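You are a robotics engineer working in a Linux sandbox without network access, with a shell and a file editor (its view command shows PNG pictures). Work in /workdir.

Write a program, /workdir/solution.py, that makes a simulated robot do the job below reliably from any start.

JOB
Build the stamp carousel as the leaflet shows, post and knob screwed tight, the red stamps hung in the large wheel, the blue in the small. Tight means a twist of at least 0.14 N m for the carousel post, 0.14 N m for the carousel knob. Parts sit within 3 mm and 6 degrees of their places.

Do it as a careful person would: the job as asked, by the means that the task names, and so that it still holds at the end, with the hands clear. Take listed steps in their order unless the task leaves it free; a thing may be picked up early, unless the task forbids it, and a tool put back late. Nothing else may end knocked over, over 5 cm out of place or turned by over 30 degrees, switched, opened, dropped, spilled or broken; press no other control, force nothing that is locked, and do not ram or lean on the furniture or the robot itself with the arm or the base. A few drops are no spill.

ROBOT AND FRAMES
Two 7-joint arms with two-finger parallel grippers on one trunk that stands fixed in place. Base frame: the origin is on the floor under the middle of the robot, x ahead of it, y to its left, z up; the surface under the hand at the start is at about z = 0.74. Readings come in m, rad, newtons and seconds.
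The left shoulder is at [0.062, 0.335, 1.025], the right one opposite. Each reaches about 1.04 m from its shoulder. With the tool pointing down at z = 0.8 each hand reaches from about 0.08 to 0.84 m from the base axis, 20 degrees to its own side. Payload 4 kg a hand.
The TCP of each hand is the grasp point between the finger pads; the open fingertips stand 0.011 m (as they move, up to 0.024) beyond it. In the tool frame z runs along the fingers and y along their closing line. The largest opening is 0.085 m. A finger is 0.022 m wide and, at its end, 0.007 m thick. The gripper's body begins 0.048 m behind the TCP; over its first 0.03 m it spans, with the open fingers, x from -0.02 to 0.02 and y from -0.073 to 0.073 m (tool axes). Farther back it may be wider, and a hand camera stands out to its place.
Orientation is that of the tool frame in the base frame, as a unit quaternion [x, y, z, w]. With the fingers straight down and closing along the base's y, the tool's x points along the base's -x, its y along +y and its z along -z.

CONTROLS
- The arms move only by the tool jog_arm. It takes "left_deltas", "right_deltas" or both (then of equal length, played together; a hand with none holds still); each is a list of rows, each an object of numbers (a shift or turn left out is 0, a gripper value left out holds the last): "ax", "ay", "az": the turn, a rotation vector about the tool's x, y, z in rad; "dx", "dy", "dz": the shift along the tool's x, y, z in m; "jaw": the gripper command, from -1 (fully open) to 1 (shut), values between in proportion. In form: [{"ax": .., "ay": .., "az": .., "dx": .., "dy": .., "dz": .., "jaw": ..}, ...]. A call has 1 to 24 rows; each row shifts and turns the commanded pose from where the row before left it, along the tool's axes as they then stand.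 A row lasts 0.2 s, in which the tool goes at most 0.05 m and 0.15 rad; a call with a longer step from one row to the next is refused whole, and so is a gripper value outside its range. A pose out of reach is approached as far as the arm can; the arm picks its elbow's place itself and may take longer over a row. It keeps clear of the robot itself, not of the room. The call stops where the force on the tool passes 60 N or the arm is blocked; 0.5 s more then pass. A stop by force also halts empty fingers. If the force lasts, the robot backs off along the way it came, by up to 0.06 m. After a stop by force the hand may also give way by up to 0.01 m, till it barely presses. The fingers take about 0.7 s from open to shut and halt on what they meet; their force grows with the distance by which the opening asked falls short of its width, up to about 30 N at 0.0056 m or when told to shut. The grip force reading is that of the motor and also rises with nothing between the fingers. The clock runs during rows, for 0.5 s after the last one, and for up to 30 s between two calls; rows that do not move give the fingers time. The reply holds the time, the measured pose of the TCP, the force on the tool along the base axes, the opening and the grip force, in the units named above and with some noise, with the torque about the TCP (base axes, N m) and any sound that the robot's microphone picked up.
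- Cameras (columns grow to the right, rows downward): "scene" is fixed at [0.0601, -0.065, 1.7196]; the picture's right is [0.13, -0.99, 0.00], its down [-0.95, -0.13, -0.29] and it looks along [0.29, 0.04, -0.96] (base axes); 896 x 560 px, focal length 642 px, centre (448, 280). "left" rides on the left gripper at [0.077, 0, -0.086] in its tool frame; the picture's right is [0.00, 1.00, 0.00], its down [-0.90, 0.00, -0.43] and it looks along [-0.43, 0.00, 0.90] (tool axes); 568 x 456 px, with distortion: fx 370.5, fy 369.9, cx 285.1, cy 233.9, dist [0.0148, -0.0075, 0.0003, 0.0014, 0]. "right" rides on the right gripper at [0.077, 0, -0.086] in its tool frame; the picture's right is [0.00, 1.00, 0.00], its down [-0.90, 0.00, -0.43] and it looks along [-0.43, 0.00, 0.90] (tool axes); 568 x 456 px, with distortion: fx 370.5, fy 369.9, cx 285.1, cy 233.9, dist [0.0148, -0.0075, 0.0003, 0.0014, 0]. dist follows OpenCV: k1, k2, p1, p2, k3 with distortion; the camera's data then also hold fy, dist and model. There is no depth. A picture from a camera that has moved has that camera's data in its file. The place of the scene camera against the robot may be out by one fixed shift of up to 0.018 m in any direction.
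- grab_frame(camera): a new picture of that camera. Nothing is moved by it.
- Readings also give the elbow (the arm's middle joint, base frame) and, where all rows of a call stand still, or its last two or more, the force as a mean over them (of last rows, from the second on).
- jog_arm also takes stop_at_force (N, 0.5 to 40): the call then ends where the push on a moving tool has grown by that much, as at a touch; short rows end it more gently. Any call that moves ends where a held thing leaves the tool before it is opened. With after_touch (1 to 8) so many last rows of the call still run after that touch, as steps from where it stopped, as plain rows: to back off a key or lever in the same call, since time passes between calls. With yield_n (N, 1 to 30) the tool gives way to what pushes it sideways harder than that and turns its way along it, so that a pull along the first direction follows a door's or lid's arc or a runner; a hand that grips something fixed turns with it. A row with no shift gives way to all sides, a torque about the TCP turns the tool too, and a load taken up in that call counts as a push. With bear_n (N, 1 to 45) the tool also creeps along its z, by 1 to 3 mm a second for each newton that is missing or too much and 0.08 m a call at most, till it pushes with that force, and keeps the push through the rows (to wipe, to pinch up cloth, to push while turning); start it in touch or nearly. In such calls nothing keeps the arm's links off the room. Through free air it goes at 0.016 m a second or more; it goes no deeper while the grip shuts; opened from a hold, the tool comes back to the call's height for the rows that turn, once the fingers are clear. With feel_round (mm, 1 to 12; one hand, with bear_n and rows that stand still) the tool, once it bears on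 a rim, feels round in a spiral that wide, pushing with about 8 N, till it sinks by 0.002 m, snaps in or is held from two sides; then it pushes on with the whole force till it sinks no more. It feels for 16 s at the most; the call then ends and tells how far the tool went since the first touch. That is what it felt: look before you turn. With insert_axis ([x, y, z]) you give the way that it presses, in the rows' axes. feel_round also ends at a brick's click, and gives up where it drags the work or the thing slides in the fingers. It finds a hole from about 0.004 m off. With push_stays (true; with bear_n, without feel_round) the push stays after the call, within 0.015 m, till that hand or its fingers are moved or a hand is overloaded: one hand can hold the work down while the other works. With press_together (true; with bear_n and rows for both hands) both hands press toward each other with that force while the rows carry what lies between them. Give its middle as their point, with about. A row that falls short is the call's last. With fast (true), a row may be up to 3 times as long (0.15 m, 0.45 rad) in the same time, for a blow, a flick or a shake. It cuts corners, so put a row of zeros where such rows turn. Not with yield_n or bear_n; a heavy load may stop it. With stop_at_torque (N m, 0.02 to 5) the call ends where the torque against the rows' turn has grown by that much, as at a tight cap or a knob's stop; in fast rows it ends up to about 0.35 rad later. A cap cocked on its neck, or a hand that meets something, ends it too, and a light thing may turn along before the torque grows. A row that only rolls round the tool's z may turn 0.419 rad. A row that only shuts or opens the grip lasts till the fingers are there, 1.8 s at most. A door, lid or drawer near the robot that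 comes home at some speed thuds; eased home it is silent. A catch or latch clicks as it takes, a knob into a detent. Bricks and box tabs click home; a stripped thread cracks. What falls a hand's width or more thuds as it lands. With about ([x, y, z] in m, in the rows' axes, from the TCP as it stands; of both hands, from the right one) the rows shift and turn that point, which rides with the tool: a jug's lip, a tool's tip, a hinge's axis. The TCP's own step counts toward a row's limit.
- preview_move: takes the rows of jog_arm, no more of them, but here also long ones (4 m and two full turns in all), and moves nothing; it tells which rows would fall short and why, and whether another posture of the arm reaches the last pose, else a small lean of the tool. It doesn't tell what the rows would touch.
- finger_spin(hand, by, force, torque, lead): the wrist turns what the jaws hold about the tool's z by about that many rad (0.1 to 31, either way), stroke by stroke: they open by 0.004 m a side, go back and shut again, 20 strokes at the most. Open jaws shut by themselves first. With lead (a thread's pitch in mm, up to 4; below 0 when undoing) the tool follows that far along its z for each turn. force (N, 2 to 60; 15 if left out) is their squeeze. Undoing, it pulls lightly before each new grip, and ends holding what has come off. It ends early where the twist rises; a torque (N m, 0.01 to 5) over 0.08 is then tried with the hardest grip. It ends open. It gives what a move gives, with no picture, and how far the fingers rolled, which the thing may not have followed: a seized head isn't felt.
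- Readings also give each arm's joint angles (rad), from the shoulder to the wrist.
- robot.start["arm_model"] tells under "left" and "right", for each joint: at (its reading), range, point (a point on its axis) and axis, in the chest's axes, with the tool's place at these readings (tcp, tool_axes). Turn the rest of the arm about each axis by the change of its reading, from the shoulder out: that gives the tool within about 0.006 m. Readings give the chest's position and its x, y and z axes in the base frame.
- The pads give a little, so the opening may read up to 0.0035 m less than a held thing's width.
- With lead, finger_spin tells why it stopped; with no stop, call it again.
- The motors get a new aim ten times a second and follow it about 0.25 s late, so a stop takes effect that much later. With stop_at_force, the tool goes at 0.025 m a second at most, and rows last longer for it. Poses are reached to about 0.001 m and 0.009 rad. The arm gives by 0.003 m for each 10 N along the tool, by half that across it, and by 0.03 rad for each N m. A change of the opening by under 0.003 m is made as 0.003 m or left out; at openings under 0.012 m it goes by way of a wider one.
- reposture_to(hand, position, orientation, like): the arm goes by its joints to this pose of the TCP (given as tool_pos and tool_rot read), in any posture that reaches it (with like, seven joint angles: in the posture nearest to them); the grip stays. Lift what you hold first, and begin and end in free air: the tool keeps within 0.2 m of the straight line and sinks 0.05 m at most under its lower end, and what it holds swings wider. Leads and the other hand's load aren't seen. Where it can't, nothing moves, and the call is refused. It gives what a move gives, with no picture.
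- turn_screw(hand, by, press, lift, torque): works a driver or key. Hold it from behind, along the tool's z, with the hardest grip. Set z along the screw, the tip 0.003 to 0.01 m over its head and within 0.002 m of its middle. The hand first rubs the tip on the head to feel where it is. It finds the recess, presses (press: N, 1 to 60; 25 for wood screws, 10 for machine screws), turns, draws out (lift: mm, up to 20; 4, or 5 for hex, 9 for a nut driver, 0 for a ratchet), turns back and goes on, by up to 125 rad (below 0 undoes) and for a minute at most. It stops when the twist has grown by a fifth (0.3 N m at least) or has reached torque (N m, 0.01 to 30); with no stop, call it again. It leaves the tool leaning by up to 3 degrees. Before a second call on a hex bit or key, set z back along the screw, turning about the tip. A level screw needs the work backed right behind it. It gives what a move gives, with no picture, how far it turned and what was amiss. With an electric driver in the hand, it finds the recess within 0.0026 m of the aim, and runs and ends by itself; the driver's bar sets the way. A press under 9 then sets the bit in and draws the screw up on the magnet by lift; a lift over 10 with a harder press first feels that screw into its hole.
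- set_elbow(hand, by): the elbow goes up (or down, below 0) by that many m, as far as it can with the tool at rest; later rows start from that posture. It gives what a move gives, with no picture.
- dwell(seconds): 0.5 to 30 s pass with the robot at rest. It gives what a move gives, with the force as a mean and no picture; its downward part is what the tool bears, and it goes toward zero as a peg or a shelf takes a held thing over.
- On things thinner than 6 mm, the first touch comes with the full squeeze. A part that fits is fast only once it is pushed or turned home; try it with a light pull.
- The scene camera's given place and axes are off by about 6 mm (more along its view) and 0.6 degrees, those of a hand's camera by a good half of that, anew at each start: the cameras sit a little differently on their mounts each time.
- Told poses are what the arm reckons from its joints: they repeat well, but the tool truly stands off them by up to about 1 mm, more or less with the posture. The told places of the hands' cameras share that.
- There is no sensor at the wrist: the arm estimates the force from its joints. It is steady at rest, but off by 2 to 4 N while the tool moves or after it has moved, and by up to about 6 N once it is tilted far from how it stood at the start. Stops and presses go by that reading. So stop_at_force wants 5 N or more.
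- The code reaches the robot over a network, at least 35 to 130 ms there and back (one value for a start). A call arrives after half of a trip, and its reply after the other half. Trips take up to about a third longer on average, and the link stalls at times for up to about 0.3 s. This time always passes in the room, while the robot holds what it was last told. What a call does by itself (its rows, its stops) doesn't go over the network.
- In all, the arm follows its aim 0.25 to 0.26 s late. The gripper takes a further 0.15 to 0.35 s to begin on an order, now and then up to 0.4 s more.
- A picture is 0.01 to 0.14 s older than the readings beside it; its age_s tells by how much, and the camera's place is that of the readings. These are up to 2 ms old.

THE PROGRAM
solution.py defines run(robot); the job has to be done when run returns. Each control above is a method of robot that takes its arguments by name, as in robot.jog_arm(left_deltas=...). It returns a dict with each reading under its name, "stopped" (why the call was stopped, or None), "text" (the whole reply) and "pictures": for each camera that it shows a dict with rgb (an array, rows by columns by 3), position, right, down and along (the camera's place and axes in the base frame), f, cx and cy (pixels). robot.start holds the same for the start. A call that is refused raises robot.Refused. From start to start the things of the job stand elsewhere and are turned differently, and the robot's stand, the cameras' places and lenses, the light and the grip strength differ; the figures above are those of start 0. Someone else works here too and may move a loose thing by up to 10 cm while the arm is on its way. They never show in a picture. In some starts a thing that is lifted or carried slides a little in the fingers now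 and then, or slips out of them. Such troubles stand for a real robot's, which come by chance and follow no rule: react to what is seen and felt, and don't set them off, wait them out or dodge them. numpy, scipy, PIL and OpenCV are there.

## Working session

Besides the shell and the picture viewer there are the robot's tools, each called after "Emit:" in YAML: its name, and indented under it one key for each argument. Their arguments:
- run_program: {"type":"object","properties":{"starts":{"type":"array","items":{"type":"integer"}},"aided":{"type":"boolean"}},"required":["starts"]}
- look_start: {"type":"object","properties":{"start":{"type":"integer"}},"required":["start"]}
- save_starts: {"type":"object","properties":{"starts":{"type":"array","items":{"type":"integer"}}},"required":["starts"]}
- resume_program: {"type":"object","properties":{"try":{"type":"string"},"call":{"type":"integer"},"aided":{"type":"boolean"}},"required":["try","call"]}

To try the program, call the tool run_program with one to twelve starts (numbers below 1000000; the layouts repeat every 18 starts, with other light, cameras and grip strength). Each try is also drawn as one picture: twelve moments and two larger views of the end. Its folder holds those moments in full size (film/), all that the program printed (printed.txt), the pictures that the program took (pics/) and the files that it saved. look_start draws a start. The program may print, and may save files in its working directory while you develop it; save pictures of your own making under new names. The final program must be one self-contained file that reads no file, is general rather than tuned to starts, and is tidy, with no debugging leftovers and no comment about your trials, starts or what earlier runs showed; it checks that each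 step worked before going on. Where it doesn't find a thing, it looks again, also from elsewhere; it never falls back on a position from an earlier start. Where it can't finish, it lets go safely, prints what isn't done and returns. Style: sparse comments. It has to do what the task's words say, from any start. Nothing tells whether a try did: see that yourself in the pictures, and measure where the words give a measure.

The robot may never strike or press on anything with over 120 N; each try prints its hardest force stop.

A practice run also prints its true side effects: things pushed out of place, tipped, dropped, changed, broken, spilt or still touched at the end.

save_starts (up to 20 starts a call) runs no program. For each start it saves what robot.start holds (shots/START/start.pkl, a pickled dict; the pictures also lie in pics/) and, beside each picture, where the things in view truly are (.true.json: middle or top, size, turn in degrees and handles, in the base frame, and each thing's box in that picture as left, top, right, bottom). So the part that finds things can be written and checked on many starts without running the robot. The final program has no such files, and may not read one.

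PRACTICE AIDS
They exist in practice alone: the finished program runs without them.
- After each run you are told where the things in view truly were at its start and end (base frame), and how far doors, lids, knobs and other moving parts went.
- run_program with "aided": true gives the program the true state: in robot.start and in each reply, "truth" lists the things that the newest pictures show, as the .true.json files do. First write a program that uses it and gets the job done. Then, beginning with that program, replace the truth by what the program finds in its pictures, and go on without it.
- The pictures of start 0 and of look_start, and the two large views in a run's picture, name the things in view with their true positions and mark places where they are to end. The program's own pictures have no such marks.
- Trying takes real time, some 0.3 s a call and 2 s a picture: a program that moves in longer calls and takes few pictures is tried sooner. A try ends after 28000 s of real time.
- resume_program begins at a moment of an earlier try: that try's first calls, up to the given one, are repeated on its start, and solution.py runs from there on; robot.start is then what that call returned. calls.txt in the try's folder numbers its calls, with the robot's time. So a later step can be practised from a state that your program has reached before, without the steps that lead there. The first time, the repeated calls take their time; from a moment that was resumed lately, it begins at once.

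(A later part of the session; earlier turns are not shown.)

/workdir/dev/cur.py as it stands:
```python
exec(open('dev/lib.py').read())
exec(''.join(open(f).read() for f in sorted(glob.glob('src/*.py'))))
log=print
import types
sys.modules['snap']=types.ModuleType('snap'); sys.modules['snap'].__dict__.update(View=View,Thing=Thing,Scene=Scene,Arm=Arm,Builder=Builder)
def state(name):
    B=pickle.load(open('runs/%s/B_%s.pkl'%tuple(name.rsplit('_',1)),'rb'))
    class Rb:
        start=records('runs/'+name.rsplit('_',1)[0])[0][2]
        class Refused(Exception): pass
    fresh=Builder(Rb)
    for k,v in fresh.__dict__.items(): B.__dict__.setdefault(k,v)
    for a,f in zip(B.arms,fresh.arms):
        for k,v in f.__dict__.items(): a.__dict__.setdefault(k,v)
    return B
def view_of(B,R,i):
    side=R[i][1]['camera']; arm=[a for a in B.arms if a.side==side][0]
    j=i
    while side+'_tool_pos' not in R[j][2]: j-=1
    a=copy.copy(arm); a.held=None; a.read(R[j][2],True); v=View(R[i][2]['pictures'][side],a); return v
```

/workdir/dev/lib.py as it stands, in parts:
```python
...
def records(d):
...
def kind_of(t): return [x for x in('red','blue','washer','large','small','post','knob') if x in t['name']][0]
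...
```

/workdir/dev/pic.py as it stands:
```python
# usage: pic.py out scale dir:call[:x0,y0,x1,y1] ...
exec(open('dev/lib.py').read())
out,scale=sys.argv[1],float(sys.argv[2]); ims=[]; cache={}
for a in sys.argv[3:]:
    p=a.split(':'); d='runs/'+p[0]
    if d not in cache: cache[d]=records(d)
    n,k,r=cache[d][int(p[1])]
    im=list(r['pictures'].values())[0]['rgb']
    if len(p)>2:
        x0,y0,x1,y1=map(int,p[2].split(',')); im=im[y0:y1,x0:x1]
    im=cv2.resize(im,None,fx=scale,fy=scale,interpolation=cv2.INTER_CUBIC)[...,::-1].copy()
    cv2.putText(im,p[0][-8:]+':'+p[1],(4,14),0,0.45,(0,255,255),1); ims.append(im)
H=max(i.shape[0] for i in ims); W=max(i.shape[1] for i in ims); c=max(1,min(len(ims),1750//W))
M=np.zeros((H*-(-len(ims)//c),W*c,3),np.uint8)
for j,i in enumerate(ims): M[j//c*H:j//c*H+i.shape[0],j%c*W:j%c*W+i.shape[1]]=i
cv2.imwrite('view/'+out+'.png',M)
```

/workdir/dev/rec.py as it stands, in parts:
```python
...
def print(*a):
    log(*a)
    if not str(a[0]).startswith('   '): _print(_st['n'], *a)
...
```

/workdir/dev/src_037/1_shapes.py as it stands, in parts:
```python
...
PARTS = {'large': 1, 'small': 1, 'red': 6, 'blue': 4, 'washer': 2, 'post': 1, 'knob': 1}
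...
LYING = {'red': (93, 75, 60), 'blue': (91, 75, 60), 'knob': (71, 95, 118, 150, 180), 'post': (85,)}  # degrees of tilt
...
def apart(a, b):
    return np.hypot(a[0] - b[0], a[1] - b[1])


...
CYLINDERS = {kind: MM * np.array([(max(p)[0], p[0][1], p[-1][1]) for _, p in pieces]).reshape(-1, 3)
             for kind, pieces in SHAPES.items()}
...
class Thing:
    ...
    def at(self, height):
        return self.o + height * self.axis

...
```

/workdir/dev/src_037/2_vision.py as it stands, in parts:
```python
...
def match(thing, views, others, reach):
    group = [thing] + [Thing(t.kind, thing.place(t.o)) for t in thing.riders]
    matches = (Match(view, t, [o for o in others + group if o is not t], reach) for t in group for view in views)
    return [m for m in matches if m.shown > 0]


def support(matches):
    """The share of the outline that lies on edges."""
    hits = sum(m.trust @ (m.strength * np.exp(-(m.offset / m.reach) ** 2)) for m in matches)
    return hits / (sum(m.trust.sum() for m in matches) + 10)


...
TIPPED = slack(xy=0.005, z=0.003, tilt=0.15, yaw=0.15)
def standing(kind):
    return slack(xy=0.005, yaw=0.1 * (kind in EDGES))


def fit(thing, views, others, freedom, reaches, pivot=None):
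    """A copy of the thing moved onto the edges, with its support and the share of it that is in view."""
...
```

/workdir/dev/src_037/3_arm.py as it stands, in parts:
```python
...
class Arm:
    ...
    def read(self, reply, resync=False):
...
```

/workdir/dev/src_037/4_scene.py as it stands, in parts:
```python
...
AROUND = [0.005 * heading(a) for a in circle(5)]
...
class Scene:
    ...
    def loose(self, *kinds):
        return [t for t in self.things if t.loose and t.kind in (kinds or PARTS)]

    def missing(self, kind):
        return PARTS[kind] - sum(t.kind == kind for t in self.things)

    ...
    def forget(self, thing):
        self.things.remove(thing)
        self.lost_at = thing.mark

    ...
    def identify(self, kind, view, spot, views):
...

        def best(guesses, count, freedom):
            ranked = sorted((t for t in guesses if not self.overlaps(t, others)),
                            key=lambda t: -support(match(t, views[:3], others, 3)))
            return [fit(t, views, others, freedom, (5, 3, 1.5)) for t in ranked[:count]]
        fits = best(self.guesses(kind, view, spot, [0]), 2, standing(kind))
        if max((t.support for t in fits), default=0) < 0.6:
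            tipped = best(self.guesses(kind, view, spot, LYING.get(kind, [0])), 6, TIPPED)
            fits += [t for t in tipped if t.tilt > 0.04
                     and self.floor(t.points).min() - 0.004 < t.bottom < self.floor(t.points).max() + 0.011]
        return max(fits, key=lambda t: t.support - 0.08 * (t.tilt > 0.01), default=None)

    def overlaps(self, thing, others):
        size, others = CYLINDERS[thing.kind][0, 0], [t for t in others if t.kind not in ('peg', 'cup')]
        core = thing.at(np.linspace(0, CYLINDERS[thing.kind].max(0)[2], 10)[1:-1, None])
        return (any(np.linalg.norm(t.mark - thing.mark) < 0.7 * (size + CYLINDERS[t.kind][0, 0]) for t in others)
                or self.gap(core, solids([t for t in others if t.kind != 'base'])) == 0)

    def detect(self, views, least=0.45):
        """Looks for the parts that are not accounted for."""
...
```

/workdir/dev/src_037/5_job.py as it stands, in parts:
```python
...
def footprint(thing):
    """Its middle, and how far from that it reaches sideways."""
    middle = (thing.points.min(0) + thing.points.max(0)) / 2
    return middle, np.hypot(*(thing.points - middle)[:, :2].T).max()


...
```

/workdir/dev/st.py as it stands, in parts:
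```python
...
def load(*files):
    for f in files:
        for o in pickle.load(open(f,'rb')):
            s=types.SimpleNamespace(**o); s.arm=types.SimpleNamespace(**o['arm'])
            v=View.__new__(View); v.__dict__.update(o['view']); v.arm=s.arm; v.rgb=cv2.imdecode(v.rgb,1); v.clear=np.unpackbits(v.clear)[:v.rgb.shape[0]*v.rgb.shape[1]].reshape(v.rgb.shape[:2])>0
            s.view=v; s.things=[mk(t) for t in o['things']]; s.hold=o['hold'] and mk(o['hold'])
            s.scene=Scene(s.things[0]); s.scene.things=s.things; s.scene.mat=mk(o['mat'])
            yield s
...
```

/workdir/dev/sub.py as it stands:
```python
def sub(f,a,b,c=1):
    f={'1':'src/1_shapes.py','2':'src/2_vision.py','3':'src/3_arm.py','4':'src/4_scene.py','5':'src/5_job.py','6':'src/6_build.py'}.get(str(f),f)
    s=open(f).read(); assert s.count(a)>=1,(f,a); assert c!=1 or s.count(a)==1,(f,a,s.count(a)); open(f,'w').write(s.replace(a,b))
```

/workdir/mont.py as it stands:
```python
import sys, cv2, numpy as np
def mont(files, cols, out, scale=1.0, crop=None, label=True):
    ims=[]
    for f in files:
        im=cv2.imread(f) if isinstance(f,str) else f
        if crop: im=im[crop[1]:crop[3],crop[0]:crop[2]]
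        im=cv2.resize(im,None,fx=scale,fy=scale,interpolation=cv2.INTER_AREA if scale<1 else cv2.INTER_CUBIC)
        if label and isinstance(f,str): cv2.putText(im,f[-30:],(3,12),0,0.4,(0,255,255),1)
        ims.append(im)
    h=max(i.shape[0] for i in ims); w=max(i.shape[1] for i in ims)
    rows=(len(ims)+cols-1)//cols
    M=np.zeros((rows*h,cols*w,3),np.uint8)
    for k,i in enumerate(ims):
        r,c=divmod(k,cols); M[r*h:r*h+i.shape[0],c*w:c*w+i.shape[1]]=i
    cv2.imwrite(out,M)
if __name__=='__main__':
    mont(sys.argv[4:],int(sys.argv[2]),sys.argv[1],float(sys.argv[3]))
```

```bash
cd /workdir && for s in 1021 1039; do echo == $s; cut -c1-200 runs/038_start$s/log.txt | grep -v -e '   slot' -e 'no way' -e '   track' | awk '$1>=44 && $1<=100'; done; echo == 1057; cut -c1-200 runs/038_start1057/log.txt | grep -v -e '   slot' -e 'no way' -e '   track' | awk '$1>=44 && $1<=100'
```

```text
== 1021
  50   65    try knob 0.79 [0.707 0.019 0.773] (array([0.738, 0.023, 0.769]), 125, 0.75, 2.4)
  50   65 inspected knob [0.738 0.023 0.769] [-0.817 -0.038 -0.575] 125.09359436998463 0.7481503595147102
  52   72 pick knob right [ 0.711  0.021  0.771 -3.095  0.6  ] room 0.0072 10
  53   72    sight [-0.956  0.44   0.   ] 0.69 0.81
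  55   76    sight [0.209 0.015 0.   ] 0.78 0.8
  57   78    grip 0.0296 [20.057  0.    16.496] [-0.001 -0.123  0.   ] 0.73
  59   80    hold [-0.182 -0.223 -0.   ] 0.0 [0.77 0.76 0.77 0.76 0.76 0.77 0.76 0.77] 0.38
  63   95    hold [-0.111  0.027 -0.   ] 0.0 [0.76 0.75 0.76 0.17 0.16 0.74 0.73 0.76] 0.4
  65   98 set down knob right [ 0.382  0.083  0.78  -1.047 -0.345] [0.376 0.094 0.759] 71.16602584985407
  68  102    sight [ 4.723 -8.26   0.   ] 0.61 0.8
  70  105       short right [ 0.343  0.072  0.88  -0.123  0.   ] [ 1.434 -1.372 -1.   ] [2.5, -0.5, -2.6] 
  77  108    try knob 0.84 [0.375 0.066 0.773] (array([0.389, 0.088, 0.756]), 65, 0.34, 3.0)
  77  108    try knob 0.69 [0.381 0.08  0.773] (array([0.396, 0.059, 0.767]), 83, 0.3, 3.0)
  77  108    try knob 0.59 [0.345 0.129 0.773] (array([0.378, 0.136, 0.762]), 99, 0.27, 2.9)
  77  108    try knob 0.56 [0.35  0.122 0.773] (array([0.377, 0.13 , 0.77 ]), 106, 0.24, 2.7)
  77  108    try knob 0.54 [0.349 0.129 0.773] (array([0.379, 0.135, 0.762]), 99, 0.25, 2.8)
  77  108    try knob 0.53 [0.381 0.241 0.773] (array([0.407, 0.254, 0.777]), 121, 0.17, 1.2)
  77  108    try knob 0.5 [ 0.336 -0.055  0.773] (array([ 0.336, -0.058,  0.74 ]), 0, 0.11, 2.0)
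  77  108 Trouble: the knob is not where it was.
  78  116 search 0 ['knob'] [0.392 0.066 0.765]
  80  118       short right [ 0.323  0.074  1.    -0.123  0.   ] [-0.816  1.881  0.   ] [0.4, -1.0, -1.8] 
  87  121    try knob 0.82 [0.376 0.064 0.773] (array([0.382, 0.09 , 0.766]), 93, 0.43, 2.6)
  87  121    try knob 0.82 [0.374 0.068 0.773] (array([0.391, 0.085, 0.752]), 56, 0.45, 3.0)
  87  121    try knob 0.59 [0.347 0.131 0.773] (array([0.375, 0.13 , 0.769]), 123, 0.28, 2.1)
  87  121    try knob 0.55 [0.351 0.123 0.773] (array([0.377, 0.131, 0.759]), 81, 0.27, 2.9)
  87  121    try knob 0.54 [ 0.287 -0.003  0.773] (array([ 0.285, -0.005,  0.74 ]), 0, 0.14, 3.0)
  87  121    try knob 0.5 [ 0.383 -0.052  0.773] (array([ 0.379, -0.049,  0.749]), 0, 0.16, 2.9)
  87  121    try knob 0.49 [0.736 0.07  0.773] (array([0.777, 0.066, 0.774]), 149, 0.54, 1.5)
  87  121 search 1 ['knob'] [0.392 0.066 0.765]
== 1039
  50   65    try knob 0.81 [0.706 0.02  0.773] (array([0.737, 0.022, 0.767]), 124, 0.75, 2.4)
  50   65 inspected knob [0.737 0.022 0.767] [-0.829 -0.034 -0.558] 123.94835461151419 0.7542051731402509
  52   72       short right [ 0.711  0.021  0.843 -3.101  0.6  ] [-0.485 -1.842 -1.4  ] [-1.6, 0.9, 0.6] 
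  52   72 pick knob right [ 0.711  0.021  0.77  -3.101  0.6  ] room 0.0076 10
  53   72    sight [-2.951 -0.228  0.   ] 0.63 0.8
  55   76    sight [0.29  0.485 0.   ] 0.83 0.8
  57   77    grip 0.03 [19.889  0.    18.782] [-0.036 -0.143 -0.024] 0.79
  59   79    hold [-0.169 -0.062  0.   ] 0.0 [0.8  0.81 0.81 0.8  0.8  0.8  0.8  0.8 ] 0.4
  61   92       short right [ 0.38   0.082  0.916 -1.047 -0.325] [-0.379 -0.257  3.066] [-1.5, 1.4, -0.3] 
  63   94    hold [-0.13  -0.101  0.   ] 0.0 [0.76 0.76 0.76 0.19 0.06 0.76 0.76 0.76] 0.4
  65   98 set down knob right [ 0.38   0.082  0.782 -1.047 -0.325] [0.374 0.094 0.76 ] 70.96143756654287
  68  101    sight [ -1.887 -11.03    0.   ] 0.58 0.8
  77  107    try knob 0.73 [0.372 0.063 0.773] (array([0.376, 0.087, 0.761]), 81, 0.42, 2.8)
  77  107    try knob 0.71 [0.374 0.078 0.773] (array([0.386, 0.056, 0.769]), 86, 0.3, 3.0)
  77  107    try knob 0.7 [0.366 0.066 0.773] (array([0.374, 0.087, 0.768]), 102, 0.37, 2.6)
  77  107    try knob 0.51 [0.342 0.132 0.773] (array([0.344, 0.135, 0.74 ]), 0, 0.1, 3.0)
  77  107    try knob 0.5 [0.348 0.124 0.773] (array([0.376, 0.128, 0.771]), 110, 0.18, 2.5)
  77  107    try knob 0.48 [0.345 0.136 0.773] (array([0.37 , 0.145, 0.772]), 110, 0.19, 2.8)
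  77  107    try knob 0.43 [ 0.342 -0.041  0.773] (array([ 0.367, -0.068,  0.768]), 122, 0.2, 1.9)
  77  107 Trouble: the knob is not where it was.
  78  115 search 0 ['knob'] [0.383 0.063 0.765]
  87  120    try knob 0.74 [0.38  0.063 0.773] (array([0.371, 0.087, 0.769]), 98, 0.77, 2.3)
  96  126    try knob 0.73 [0.371 0.064 0.773] (array([0.373, 0.087, 0.768]), 102, 0.47, 2.4)
  96  126    try knob 0.71 [0.374 0.08  0.773] (array([0.385, 0.056, 0.768]), 85, 0.3, 3.0)
  96  126    try knob 0.68 [0.367 0.065 0.773] (array([0.376, 0.086, 0.758]), 79, 0.39, 2.8)
  96  126    try knob 0.49 [0.348 0.123 0.773] (array([0.374, 0.128, 0.773]), 114, 0.19, 2.5)
  96  126    try knob 0.49 [0.346 0.136 0.773] (array([0.344, 0.135, 0.74 ]), 0, 0.11, 3.0)
  96  126    try knob 0.49 [0.343 0.132 0.773] (array([0.344, 0.135, 0.74 ]), 0, 0.11, 3.0)
  96  126    try knob 0.45 [ 0.341 -0.042  0.773] (array([ 0.363, -0.065,  0.773]), 117, 0.19, 2.0)
  96  126 Trouble: the knob is not where it was.
  97  135 search 0 ['knob'] [0.382 0.066 0.765]
== 1057
  50   66    try knob 0.83 [0.706 0.02  0.773] (array([0.739, 0.022, 0.768]), 125, 0.76, 2.4)
  50   66 inspected knob [0.739 0.022 0.768] [-0.815 -0.031 -0.579] 125.396084794057 0.7636917245032488
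  52   72 pick knob right [ 0.712  0.021  0.77  -3.104  0.6  ] room 0.0062 10
  53   72    sight [-2.375  1.083  0.   ] 0.55 0.81
  55   76    sight [-0.112 -0.532  0.   ] 0.74 0.8
  57   78    grip 0.0295 [20.391  0.    17.429] [-0.145 -0.121 -0.099] 0.67
  59   80    hold [-0.045  0.003 -0.   ] -0.0 [0.73 0.73 0.73 0.73 0.73 0.74 0.74 0.73] 0.4
  63   94    hold [-1.187  0.042  0.   ] 0.0 [0.64 0.68 0.67 0.21 0.07 0.69 0.67 0.64] 0.4
  65   98 set down knob right [ 0.382  0.083  0.779 -1.047 -0.35 ] [0.376 0.093 0.758] 71.16609850518518
  68  101    sight [-0.955  0.037  0.   ] 0.72 0.79
  77  107    try knob 0.82 [0.375 0.076 0.773] (array([0.369, 0.087, 0.775]), 131, 0.47, 2.4)
  77  107    try knob 0.78 [0.368 0.076 0.773] (array([0.368, 0.087, 0.778]), 138, 0.41, 2.4)
  77  107    try knob 0.72 [0.383 0.076 0.773] (array([0.373, 0.093, 0.759]), 74, 0.74, 2.6)
  77  107 inspected knob [0.373 0.093 0.759] [ 0.554 -0.784  0.28 ] 73.71814578112966 0.7373616621150761
  79  113 pick knob right [ 0.39   0.068  0.781 -0.956  0.6  ] room 0.0234 23
  80  113    sight [ 0.105 -0.37   0.   ] 0.61 1.0
  82  117    sight [-0.386 -0.09   0.   ] 0.69 1.0
  84  119    grip 0.0295 [12.135  0.002 36.384] [0.238 0.479 0.166] 0.64
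  86  121    hold [-2.34  -0.813  1.301] 0.136 [0.56 0.62 0.62 0.62 0.61 0.77 0.77 0.77] 0.58
  89  124    hold [-0.074 -0.143 -0.   ] 0.0 [0.77 0.77 0.77 0.19 0.16 0.77 0.76 0.77] 0.58
  91  128 set down knob right [ 0.378  0.03   0.787 -1.047 -0.546] [0.383 0.02  0.75 ] 0.13831415413931175
  94  131    sight [-0.562  2.211  0.   ] 0.82 1.0
  94  131 True []
  95  136       short right [ 0.38 -0.5   1.08 -1.9   0.  ] [-0.5 -2.2 -0.5] [-0.8, 1.4, 0.3] 
```

```bash
cd /workdir && cat dev/lib.py; cat dev/t_insp.py; ls runs/038_start1021/*.pkl runs/038_start1039/*.pkl; python dev/pic.py a 1.0 038_start1021:71 038_start1021:74 038_start1021:77 038_start1039:71 038_start1039:74 038_start1039:77
```

```text
import pickle,json,time,sys,glob,re
import numpy as np, cv2
sys.path.insert(0,'/workdir')
from mont import mont
np.set_printoptions(precision=3, suppress=True, linewidth=220)
def records(d):
    out=[]
    with open(d+'/rec.pkl','rb') as f:
        while True:
            try: n,k,r=pickle.load(f)
            except Exception: break
            if r.get('pictures'): r['pictures']={c:dict(P,rgb=cv2.imdecode(P['rgb'],1)) for c,P in r['pictures'].items()}
            out.append((n,k,r))
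    return out
def kind_of(t): return [x for x in('red','blue','washer','large','small','post','knob') if x in t['name']][0]
def truth0(n):
    T={}
    for c in('scene','left','right'):
        for t in json.load(open(f'/workdir/shots/{n%18}/pics/000_{c}.true.json'))['things']: T[tuple(t['centre'])]=t
    return list(T.values())
exec(open('dev/cur.py').read())
log=lambda *a:None
from multiprocessing import Pool
def one(d):
    out=[]
    calls=[(int(l.split()[0]),l.split()[3]) for l in open(d+'/log.txt') if ' inspected ' in l]
    snaps=sorted(int(f.split('_')[-1][:-4]) for f in glob.glob(d+'/B_*.pkl'))
    if not calls or not snaps: return out
    R=records(d); seen=set()
    for c,kind in calls:
        n=max(s for s in snaps if s<=c-3)
        B=state(d[5:]+'_%d'%n); idx=[i for i in range(n+1,c+1) if R[i][0]=='grab_frame'][-3:]
        views=[view_of(B,R,i) for i in idx]
        mid=np.mean([v.tool[0] for v in views],0)
        cand=[t for t in B.scene.loose(kind) if t.tilt>0.2]
        if not cand or 'truth' not in R[c][2]: continue
        thing=min(cand,key=lambda t:apart(t.mark,mid))
        T=[t for i in idx for t in R[i][2]['truth'] if kind in t['name']]
        if not T: continue
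        tr=min(T,key=lambda t:apart(t['centre'],footprint(thing)[0]))['centre']
        key=(kind,tuple(np.round(tr,2)))
        if key in seen: continue
        seen.add(key)
        B.scene.forget(thing); t0=time.time(); B.scene.detect(views)
        f=min(B.scene.loose(kind),key=lambda t:apart(t.mark,thing.mark),default=None)
        if f is None: out.append((d,c,kind,'none')); continue
        centre=f.at(CYLINDERS[kind].max(0)[2]/2)
        out.append((d[5:],c,kind,'err',((centre-tr)*1000).round(1),round(np.degrees(f.tilt)),round(getattr(f,'support',0),2),'%.1fs'%(time.time()-t0)))
    return out
with Pool(4) as p:
    for o in p.map(one,sorted(glob.glob('runs/01[4-9]*')+glob.glob('runs/02*'))):
        for l in o: print(*l)
runs/038_start1021/B_105.pkl
runs/038_start1021/B_116.pkl
runs/038_start1021/B_143.pkl
runs/038_start1021/B_40.pkl
runs/038_start1021/B_59.pkl
runs/038_start1021/B_68.pkl
runs/038_start1021/B_78.pkl
runs/038_start1021/rec.pkl
runs/038_start1039/B_106.pkl
runs/038_start1039/B_40.pkl
runs/038_start1039/B_59.pkl
runs/038_start1039/B_68.pkl
runs/038_start1039/B_78.pkl
runs/038_start1039/B_87.pkl
runs/038_start1039/B_97.pkl
runs/038_start1039/rec.pkl
```

View /workdir/view/a.png

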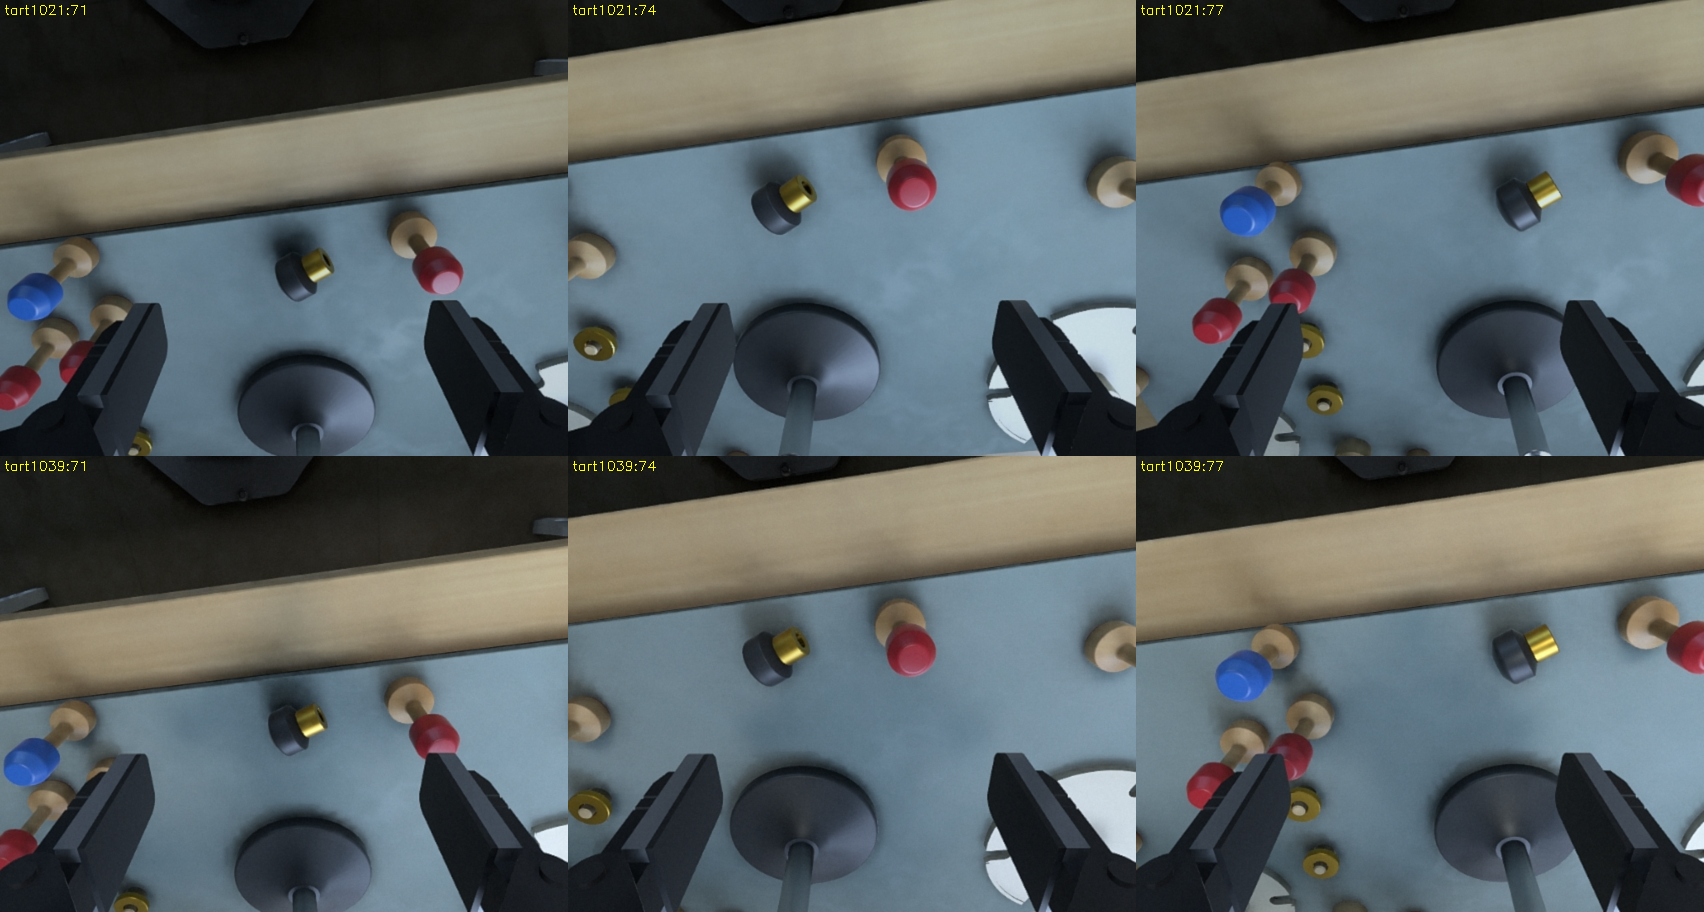

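```bash
cd /workdir && nproc && cat > dev/mk_insp.py <<'EOF'
# collects close-up / search triples of tipped parts, with the scene and the truth
exec(open('dev/cur.py').read())
log=lambda *a:None
from multiprocessing import Pool
for c in (View,Thing,Scene,Arm,Builder): c.__module__='snap'
def one(d):
    out=[]
    if not glob.glob(d+'/log.txt'): return out
    L=open(d+'/log.txt').read().split('\n')
    calls=[(int(l.split()[0]),l.split()[3]) for l in L if ' inspected ' in l]
    if '038' in d: calls=sorted(set(calls+[(int(l.split()[0]),'knob') for l in L if ' try knob' in l and int(l.split()[0])>60]))
    snaps=sorted(int(f.split('_')[-1][:-4]) for f in glob.glob(d+'/B_*.pkl'))
    if not calls or not snaps: return out
    R=records(d)
    for c,kind in calls:
        if c>=len(R) or not [s for s in snaps if s<=c-3]: continue
        n=max(s for s in snaps if s<=c-3)
        try: B=state(d[5:]+'_%d'%n)
        except Exception as e: continue
        idx=[i for i in range(n+1,c+1) if R[i][0]=='grab_frame'][-3:]
        if len(idx)<3 or 'truth' not in R[c][2]: continue
        views=[view_of(B,R,i) for i in idx]
        mid=np.mean([v.tool[0] for v in views],0)
        cand=[t for t in B.scene.loose(kind) if t.tilt>0.2]
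        T=[t for i in idx for t in R[i][2]['truth'] if kind_of(t)==kind] if all(any(x in t['name'] for x in PARTS) for i in idx for t in R[i][2]['truth']) else [t for i in idx for t in R[i][2]['truth'] if any(x in t['name'] for x in PARTS) and kind_of(t)==kind]
        if not T: continue
        if cand:
            thing=min(cand,key=lambda t:apart(t.mark,mid)); B.scene.forget(thing); ref=footprint(thing)[0]
        elif kind=='knob' and B.scene.missing(kind): thing=None; ref=mid
        else: continue
        tr=min(T,key=lambda t:apart(t['centre'],ref))['centre']
        out.append((d[5:],c,kind,B.scene,views,thing,np.array(tr)))
    return out
with Pool(4) as p:
    S=sum(p.map(one,sorted(glob.glob('runs/02[0-9]*')+glob.glob('runs/03[1268]*')),1),[])
print(len(S),{k:sum(s[2]==k for s in S) for k in PARTS})
pickle.dump(S,open('dev/inspset.pkl','wb'))
EOF
timeout 570 python dev/mk_insp.py
```

```text
2
96 {'large': 0, 'small': 0, 'red': 44, 'blue': 21, 'washer': 0, 'post': 0, 'knob': 31}
```

```bash
cd /workdir && cat > dev/t_insp2.py <<'EOF'
exec(open('dev/cur.py').read())
log=lambda *a:None
from multiprocessing import Pool
S=pickle.load(open('dev/inspset.pkl','rb'))
def one(s):
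    d,c,kind,scene,views,thing,tr=s
    t0=time.process_time(); before=list(scene.things); scene.detect(views,0.3)
    new=[t for t in scene.things if t not in before and t.kind==kind]
    if not new: return (d,c,kind,99.,0,0.,time.process_time()-t0)
    f=max(new,key=lambda t:t.support); centre=f.at(CYLINDERS[kind].max(0)[2]/2)
    return (d,c,kind,round(float(np.linalg.norm(centre-tr)*1000),1),round(np.degrees(f.tilt)),round(float(f.support),2),time.process_time()-t0)
with Pool(2) as p: res=p.map(one,[s for s in S if s[2] in sys.argv[2:]],1)
pickle.dump(res,open('dev/insp_%s.pkl'%sys.argv[1],'wb'))
for r in res:
    if r[2]=='knob' or r[5]<0.68 or r[3]>2.5: print(*r[:6],'%.1fs'%r[6])
for k in sys.argv[2:]:
    a=np.array([r[3:] for r in res if r[2]==k]); print(k,len(a),'found',(a[:,2]>0.56).sum(),'mean support %.3f'%a[:,2].mean(),'median err',np.median(a[:,0]),'time %.1f'%a[:,3].mean())
EOF
timeout 570 python dev/t_insp2.py base knob red blue
```

```text
020_start102 50 red 3.1 94 0.8 1.0s
020_start118 50 knob 5.9 89 0.36 4.2s
020_start121 50 knob 3.5 109 0.66 0.6s
020_start121 78 knob 0.6 69 0.82 0.6s
028_start127 161 blue 6.5 92 0.86 4.7s
029_start139 50 knob 2.5 123 0.76 0.6s
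029_start139 77 knob 4.8 131 0.44 5.7s
031_start148 140 red 2.6 89 0.71 0.8s
032_start157 50 knob 1.9 124 0.74 0.7s
032_start157 77 knob 0.7 72 0.7 0.7s
036_start175 50 knob 1.2 121 0.73 0.6s
036_start175 77 knob 7.4 60 0.33 4.4s
038_start1021 50 knob 1.6 125 0.75 0.7s
038_start1021 77 knob 4.9 65 0.34 4.3s
038_start1021 87 knob 6.1 93 0.43 4.4s
038_start1021 105 knob 1.8 86 0.81 0.5s
038_start1021 115 knob 7.4 64 0.31 4.7s
038_start1021 125 knob 13.9 0 0.33 3.7s
038_start1021 143 knob 1.8 85 0.81 0.5s
038_start1021 153 knob 7.5 63 0.3 5.4s
038_start1039 50 knob 0.8 124 0.75 0.6s
038_start1039 77 knob 4.6 81 0.42 4.6s
038_start1039 87 knob 3.2 98 0.77 0.6s
038_start1039 96 knob 3.7 102 0.47 4.4s
038_start1039 106 knob 2.4 96 0.78 0.5s
038_start1039 115 knob 3.9 79 0.43 5.3s
038_start1057 50 knob 2.2 125 0.76 0.6s
038_start1057 77 knob 3.2 131 0.47 4.8s
038_start1075 50 knob 1.7 127 0.76 0.6s
038_start1075 77 knob 1.7 99 0.79 0.8s
038_start1093 50 knob 2.5 121 0.69 0.6s
038_start1093 77 knob 0.9 71 0.68 0.7s
038_start319 50 knob 2.6 126 0.78 0.7s
038_start319 77 knob 1.9 74 0.71 0.7s
knob 31 found 19 mean support 0.609 median err 2.5 time 2.2
red 44 found 44 mean support 0.806 median err 0.95 time 0.8
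blue 21 found 21 mean support 0.805 median err 1.2 time 0.9
```

```bash
cd /workdir && python - <<'EOF'
exec(open('dev/sub.py').read())
sub(4,"""        def best(guesses, count, freedom):
            ranked = sorted((t for t in guesses if not self.overlaps(t, others)),
                            key=lambda t: -support(match(t, views[:3], others, 3)))
            return [fit(t, views, others, freedom, (5, 3, 1.5)) for t in ranked[:count]]
        fits = best(self.guesses(kind, view, spot, [0]), 2, standing(kind))
        if max((t.support for t in fits), default=0) < 0.6:
            tipped = best(self.guesses(kind, view, spot, LYING.get(kind, [0])), 6, TIPPED)
            fits += [t for t in tipped if t.tilt > 0.04
                     and self.floor(t.points).min() - 0.004 < t.bottom < self.floor(t.points).max() + 0.011]
""","""        def best(shifts, tilts, count, freedom):
            guesses = (t for shift in shifts for t in self.guesses(kind, view, spot + shift, tilts))
            ranked = sorted((t for t in guesses if not self.overlaps(t, others)),
                            key=lambda t: -support(match(t, views[:3], others, 3)))
            return [fit(t, views, others, freedom, (5, 3, 1.5)) for t in ranked[:count]]
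        fits = best([0], [0], 2, standing(kind))
        # A shadow may have put the spot off the part.
        for shifts, floor, enough in (([0], 0, 0.6), (1.4 * np.array(AROUND), 0.25, 0.65)):
            if floor <= max((t.support for t in fits), default=0) < enough:
                fits += [t for t in best(shifts, LYING.get(kind, [0]), 6, TIPPED) if t.tilt > 0.04
                         and self.floor(t.points).min() - 0.004 < t.bottom < self.floor(t.points).max() + 0.011]
""")
EOF
timeout 570 python dev/t_insp2.py v1 knob
```

```text
020_start118 50 knob 5.9 51 0.73 2.6s
020_start121 50 knob 3.5 109 0.66 0.8s
020_start121 78 knob 0.6 69 0.82 0.7s
029_start139 50 knob 2.5 123 0.76 0.7s
029_start139 77 knob 1.0 73 0.74 3.1s
032_start157 50 knob 1.9 124 0.74 0.6s
032_start157 77 knob 0.7 72 0.7 0.6s
036_start175 50 knob 1.2 121 0.73 0.8s
036_start175 77 knob 1.1 57 0.69 3.1s
038_start1021 50 knob 1.6 125 0.75 0.6s
038_start1021 77 knob 1.4 100 0.76 3.0s
038_start1021 87 knob 0.9 88 0.72 2.6s
038_start1021 105 knob 1.8 86 0.81 0.5s
038_start1021 115 knob 1.6 99 0.79 3.3s
038_start1021 125 knob 5.7 95 0.45 9.8s
038_start1021 143 knob 1.8 85 0.81 0.5s
038_start1021 153 knob 1.1 98 0.78 3.7s
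038_start1039 50 knob 0.8 124 0.75 1.0s
038_start1039 77 knob 2.7 98 0.77 3.4s
038_start1039 87 knob 3.2 98 0.77 1.0s
038_start1039 96 knob 2.2 98 0.78 2.9s
038_start1039 106 knob 2.4 96 0.78 0.7s
038_start1039 115 knob 2.2 99 0.76 3.2s
038_start1057 50 knob 2.2 125 0.76 0.7s
038_start1057 77 knob 0.6 86 0.67 2.7s
038_start1075 50 knob 1.7 127 0.76 0.8s
038_start1075 77 knob 1.7 99 0.79 1.0s
038_start1093 50 knob 2.5 121 0.69 0.9s
038_start1093 77 knob 0.9 71 0.68 1.0s
038_start319 50 knob 2.6 126 0.78 0.6s
038_start319 77 knob 1.9 74 0.71 0.6s
knob 31 found 30 mean support 0.738 median err 1.8 time 1.9
```

```bash
cd /workdir && python - <<'EOF'
exec(open('dev/sub.py').read())
sub(4,"freedom, (5, 3, 1.5)) for t in ranked[:count]]","freedom, (5, 5, 3, 3, 1.5, 1.5)) for t in ranked[:count]]")
EOF
timeout 570 python dev/t_insp2.py v2 knob red blue
```

```text
020_start102 50 red 2.8 94 0.8 1.3s
020_start118 50 knob 0.9 0 0.81 0.2s
020_start121 50 knob 2.2 121 0.72 0.8s
020_start121 78 knob 0.6 69 0.82 0.7s
028_start127 161 blue 6.5 92 0.87 7.3s
029_start139 50 knob 2.8 124 0.76 0.8s
029_start139 77 knob 1.1 74 0.73 3.3s
032_start157 50 knob 1.8 123 0.73 0.8s
032_start157 77 knob 0.8 74 0.68 0.8s
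036_start175 50 knob 1.5 125 0.74 1.0s
036_start175 77 knob 1.3 56 0.69 3.5s
038_start1021 50 knob 1.4 122 0.73 0.7s
038_start1021 77 knob 1.3 99 0.77 3.2s
038_start1021 87 knob 1.2 97 0.83 2.9s
038_start1021 105 knob 2.0 85 0.81 0.6s
038_start1021 115 knob 1.4 99 0.79 3.7s
038_start1021 125 knob 5.7 94 0.46 16.1s
038_start1021 143 knob 1.8 85 0.81 0.5s
038_start1021 153 knob 1.2 98 0.79 3.2s
038_start1039 50 knob 1.4 122 0.75 0.8s
038_start1039 77 knob 2.7 98 0.77 0.8s
038_start1039 87 knob 3.1 97 0.76 0.8s
038_start1039 96 knob 2.2 98 0.78 0.9s
038_start1039 106 knob 2.6 98 0.79 0.7s
038_start1039 115 knob 2.2 98 0.77 0.9s
038_start1057 50 knob 2.1 126 0.76 1.3s
038_start1057 77 knob 0.3 75 0.73 4.9s
038_start1075 50 knob 1.5 122 0.73 0.8s
038_start1075 77 knob 1.6 99 0.8 0.8s
038_start1093 50 knob 2.6 120 0.69 0.8s
038_start1093 77 knob 0.7 73 0.68 1.4s
038_start319 50 knob 2.5 120 0.76 0.8s
038_start319 77 knob 2.0 73 0.71 1.3s
knob 31 found 30 mean support 0.747 median err 1.6 time 1.9
red 44 found 44 mean support 0.808 median err 1.0 time 1.0
blue 21 found 21 mean support 0.805 median err 1.3 time 1.3
```

```bash
cd /workdir && ls && wc -l src/*.py && cat build.sh && grep -n "def identify" -A75 src/4_scene.py
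```

```text
__pycache__
build.sh
crop.py
dev
mont.py
pics
runs
shots
solution.py
src
start0
t1.py
t2.py
t3.py
t4.py
view
  198 src/1_shapes.py
  255 src/2_vision.py
  197 src/3_arm.py
  170 src/4_scene.py
  527 src/5_job.py
  367 src/6_build.py
 1714 total
#!/bin/bash
cd /workdir
if [ "$1" = final ]; then cat src/*.py | grep -v '#DEV' > solution.py; else cat src/*.py dev/snap.py "$@" dev/rec.py > solution.py; fi
python -m py_compile solution.py && wc -l solution.py
110:    def identify(self, kind, view, spot, views):
111-        """The best pose for a part seen at this spot, upright or else tipped."""
112-        others, views = self.without(), [view] + nearest_views([v for v in views if v is not view], spot, 4)
113-
114-        def best(shifts, tilts, count, freedom):
115-            guesses = (t for shift in shifts for t in self.guesses(kind, view, spot + shift, tilts))
116-            ranked = sorted((t for t in guesses if not self.overlaps(t, others)),
117-                            key=lambda t: -support(match(t, views[:3], others, 3)))
118-            return [fit(t, views, others, freedom, (5, 5, 3, 3, 1.5, 1.5)) for t in ranked[:count]]
119-        fits = best([0], [0], 2, standing(kind))
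120-        # A shadow may have put the spot off the part.
121-        for shifts, floor, enough in (([0], 0, 0.6), (1.4 * np.array(AROUND), 0.25, 0.65)):
122-            if floor <= max((t.support for t in fits), default=0) < enough:
123-                fits += [t for t in best(shifts, LYING.get(kind, [0]), 6, TIPPED) if t.tilt > 0.04
124-                         and self.floor(t.points).min() - 0.004 < t.bottom < self.floor(t.points).max() + 0.011]
125-        return max(fits, key=lambda t: t.support - 0.08 * (t.tilt > 0.01), default=None)
126-
127-    def overlaps(self, thing, others):
128-        size, others = CYLINDERS[thing.kind][0, 0], [t for t in others if t.kind not in ('peg', 'cup')]
129-        core = thing.at(np.linspace(0, CYLINDERS[thing.kind].max(0)[2], 10)[1:-1, None])
130-        return (any(np.linalg.norm(t.mark - thing.mark) < 0.7 * (size + CYLINDERS[t.kind][0, 0]) for t in others)
131-                or self.gap(core, solids([t for t in others if t.kind != 'base'])) == 0)
132-
133-    def detect(self, views, least=0.45):
134-        """Looks for the parts that are not accounted for."""
135-        for kind in filter(self.missing, PARTS):
136-            spots = sorted(((*spot, view) for view in views for spot in round_spots(view, kind, self.mat.o[2])),
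137-                           key=lambda s: -s[0])
138-            found, tried = [], []
139-            for _, spot, view in spots:
140-                known = solids([t for t in self.things + found
141-                                if t.kind == kind or not (kind in VIVID or t.kind == 'peg')])
142-                behind = spot + (spot - view.C) * (spot[2] - TABLE) / (view.C[2] - spot[2])
143-                if (self.inset(spot) < -0.25 or self.leaflet_gap(spot) < 0 or any(apart(spot, s) < 0.004 for s in tried)
144-                        or hidden(behind[None], view.C, *known, MM).any()):
145-                    continue
146-                tried.append(spot)
147-                thing = self.identify(kind, view, spot, views)
148-                log('   try', kind, round(_, 2), spot, thing and (thing.o, round(np.degrees(thing.tilt)), round(float(thing.support), 2), round(float(thing.shown), 1))) #DEV
149-                if (thing and thing.support > least and self.leaflet_gap(thing.mark) > 0.002
150-                        and not self.overlaps(thing, self.things)):
151-                    rivals = [t for t in found if self.overlaps(thing, [t])]
152-                    found = [t for t in found if t not in rivals] + [max(rivals + [thing], key=lambda t: t.support)]
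153-                if len(tried) - len(found) > 6 or sum(t.support > 0.6 for t in found) >= self.missing(kind):
154-                    break
155-            self.things += sorted(found, key=lambda t: -t.support)[:self.missing(kind)]
156-
157-    def refresh(self, views):
158-        """Follows loose parts that have shifted and forgets those that are gone; tells whether all are still there."""
159-        count = len(self.things)
160-        for thing in self.loose():
161-            near, others = nearest_views(views, thing.mark, 3), self.without(thing)
162-            matches = match(thing, near, others, 2.5)
163-            if sum(m.shown for m in matches) > 0.7 and support(matches) < 0.4:
164-                seen = refit(thing, near, others, AROUND)
165-                log('   refresh', thing.kind, thing.o, (seen.o - thing.o) * 1000, round(support(matches), 2), round(seen.support, 2), round(seen.shown, 2)) #DEV
166-                if seen.support > 0.55:
167-                    thing.o, thing.R = seen.o, seen.R
168-                elif seen.support < 0.33:
169-                    self.forget(thing)
170-        return len(self.things) == count
```

```bash
cd /workdir && diff -r dev/src_037 src; cat dev/x_first.py; grep -n "def inspect" -A60 src/5_job.py
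```

```text
diff -r dev/src_037/4_scene.py src/4_scene.py
114c114,115
<         def best(guesses, count, freedom):
---
>         def best(shifts, tilts, count, freedom):
>             guesses = (t for shift in shifts for t in self.guesses(kind, view, spot + shift, tilts))
117,122c118,124
<             return [fit(t, views, others, freedom, (5, 3, 1.5)) for t in ranked[:count]]
<         fits = best(self.guesses(kind, view, spot, [0]), 2, standing(kind))
<         if max((t.support for t in fits), default=0) < 0.6:
<             tipped = best(self.guesses(kind, view, spot, LYING.get(kind, [0])), 6, TIPPED)
<             fits += [t for t in tipped if t.tilt > 0.04
<                      and self.floor(t.points).min() - 0.004 < t.bottom < self.floor(t.points).max() + 0.011]
---
>             return [fit(t, views, others, freedom, (5, 5, 3, 3, 1.5, 1.5)) for t in ranked[:count]]
>         fits = best([0], [0], 2, standing(kind))
>         # A shadow may have put the spot off the part.
>         for shifts, floor, enough in (([0], 0, 0.6), (1.4 * np.array(AROUND), 0.25, 0.65)):
>             if floor <= max((t.support for t in fits), default=0) < enough:
>                 fits += [t for t in best(shifts, LYING.get(kind, [0]), 6, TIPPED) if t.tilt > 0.04
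>                          and self.floor(t.points).min() - 0.004 < t.bottom < self.floor(t.points).max() + 0.011]


def run(robot):
    B = Builder(robot); B.survey(); B.step = STEPS[0]
    print(B.persist(B.stand_up, 2), [(t.kind, t.o, round(t.tilt, 2)) for t in B.scene.loose() if t.tilt > 0.05])
    B.leave()
200:    def inspect(self, thing):
201-        """Measures a tipped part anew, close up."""
202-        sides = bearing(thing.mark - self.scene.base.o) + np.array([-0.7, 0, 0.7])
203-        views = self.views_round(thing.mark, 0.88, 0.05) if self.lies_free(thing) else self.views_under(sides)
204-        self.scene.forget(thing)
205-        self.scene.detect(views, 0.56)
206-        found = min(self.scene.loose(thing.kind), key=lambda t: apart(t.mark, thing.mark), default=None)
207-        if found is None or apart(found.mark, thing.mark) > 0.02:
208-            raise Mishap('the %s is not where it was' % NAMES[thing.kind])
209-        log('inspected', found.kind, found.o, found.axis, np.degrees(found.tilt), found.support) #DEV
210-        return found
211-
212-    def grasps(self, arm, thing, tilts):
213-        """Yields the reachable ways to take the part: pose and width. Unless it lies, tilts count from its axis."""
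214-        tips, width = MM * np.array(GRIPS[thing.kind])
215-        if thing.lying:
216-            places, yaws = [(MARKS[thing.kind], width)], yaws_like(bearing(thing.axis), np.pi)
217-            places += [(0.008, 2 * thing.radius)] * (thing.kind in ('red', 'blue'))
218-        else:
219-            places = [(tips + TIP - PAD[2], width)]
220-            yaws = [yaw for yaw in yaws_like(0, np.pi / 12) if abs(thing.axis @ heading(yaw + np.pi / 2)) < 0.15]
221-        for (height, width), yaw, tilt in itertools.product(places, yaws, tilts):
222-            rise = 0 if thing.lying else min(0.011 * abs(tilt), 0.0025)
223-            slant = 0 if thing.lying else np.arcsin(thing.axis @ heading(yaw))
224-            pad = PAD - [0.006 * np.sin(tilt), 0, 0]
225-            pose = self.scene.off_floor(pose_at(thing.at(height + rise), pad, yaw, tilt + slant))
226-            if arm.strain(pose) < 1:
227-                yield pose, width
228-
229-    def room(self, pose, opening, hold=None, ignore=(), way=UP):
230-        """The clearance on the last stretch to the pose."""
231-        least, stretch = 1.0, (pose + np.r_[back * way, 0, 0] for back in (0, 0.015, 0.03, 0.05, 0.07, 0.1))
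232-        for gap in self.scene.gaps(stretch, opening, hold, ignore):
233-            least = min(least, gap)
234-            if least < 0.002:
235-                break
236-        return least
237-
238-    def tries(self, pose):
239-        """How often a hand has been there, so that what failed is not simply repeated."""
240-        return sum((abs(pose - old) < [0.006, 0.006, 0.006, 0.1, 0.1]).all() for old in self.tried)
241-
242-    def pick(self, thing, options):
243-        """Grips the part by the best of the options (cost, arm, pose, width) that has room; returns the arm or None."""
244-        ranked = []
245-        for cost, arm, pose, width in options:
246-            room = self.room(pose, width + PLAY, ignore=[thing])
247-            if room > 0.002:
248-                ranked.append((cost - 800 * min(room, 0.008) + 5 * self.tries(pose), arm, pose, width))
249-        for _, arm, pose, width in sorted(ranked, key=lambda o: o[0])[:30]:
250-            hover = level(pose, max(thing.top + 0.015, self.scene.mat.o[2] + 0.07) + TIP)
251-            if self.travel(arm, hover, then=[pose], opening=width + PLAY):
252-                log('pick', thing.kind, arm.side, pose, 'room', round(self.room(pose, width + PLAY, ignore=[thing]), 4), len(ranked)) #DEV
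253-                self.tried.append(pose)
254-                self.close_on(arm, thing, pose + self.sight(arm, thing, 0.007), width)
255-                return arm
256-        return None
257-
258-    def sight(self, arm, thing, leeway):
259-        """Checks in a new picture that the part and its neighbours are still there; returns how far it has shifted."""
260-        before, views = thing.mark, [arm.look()]
```

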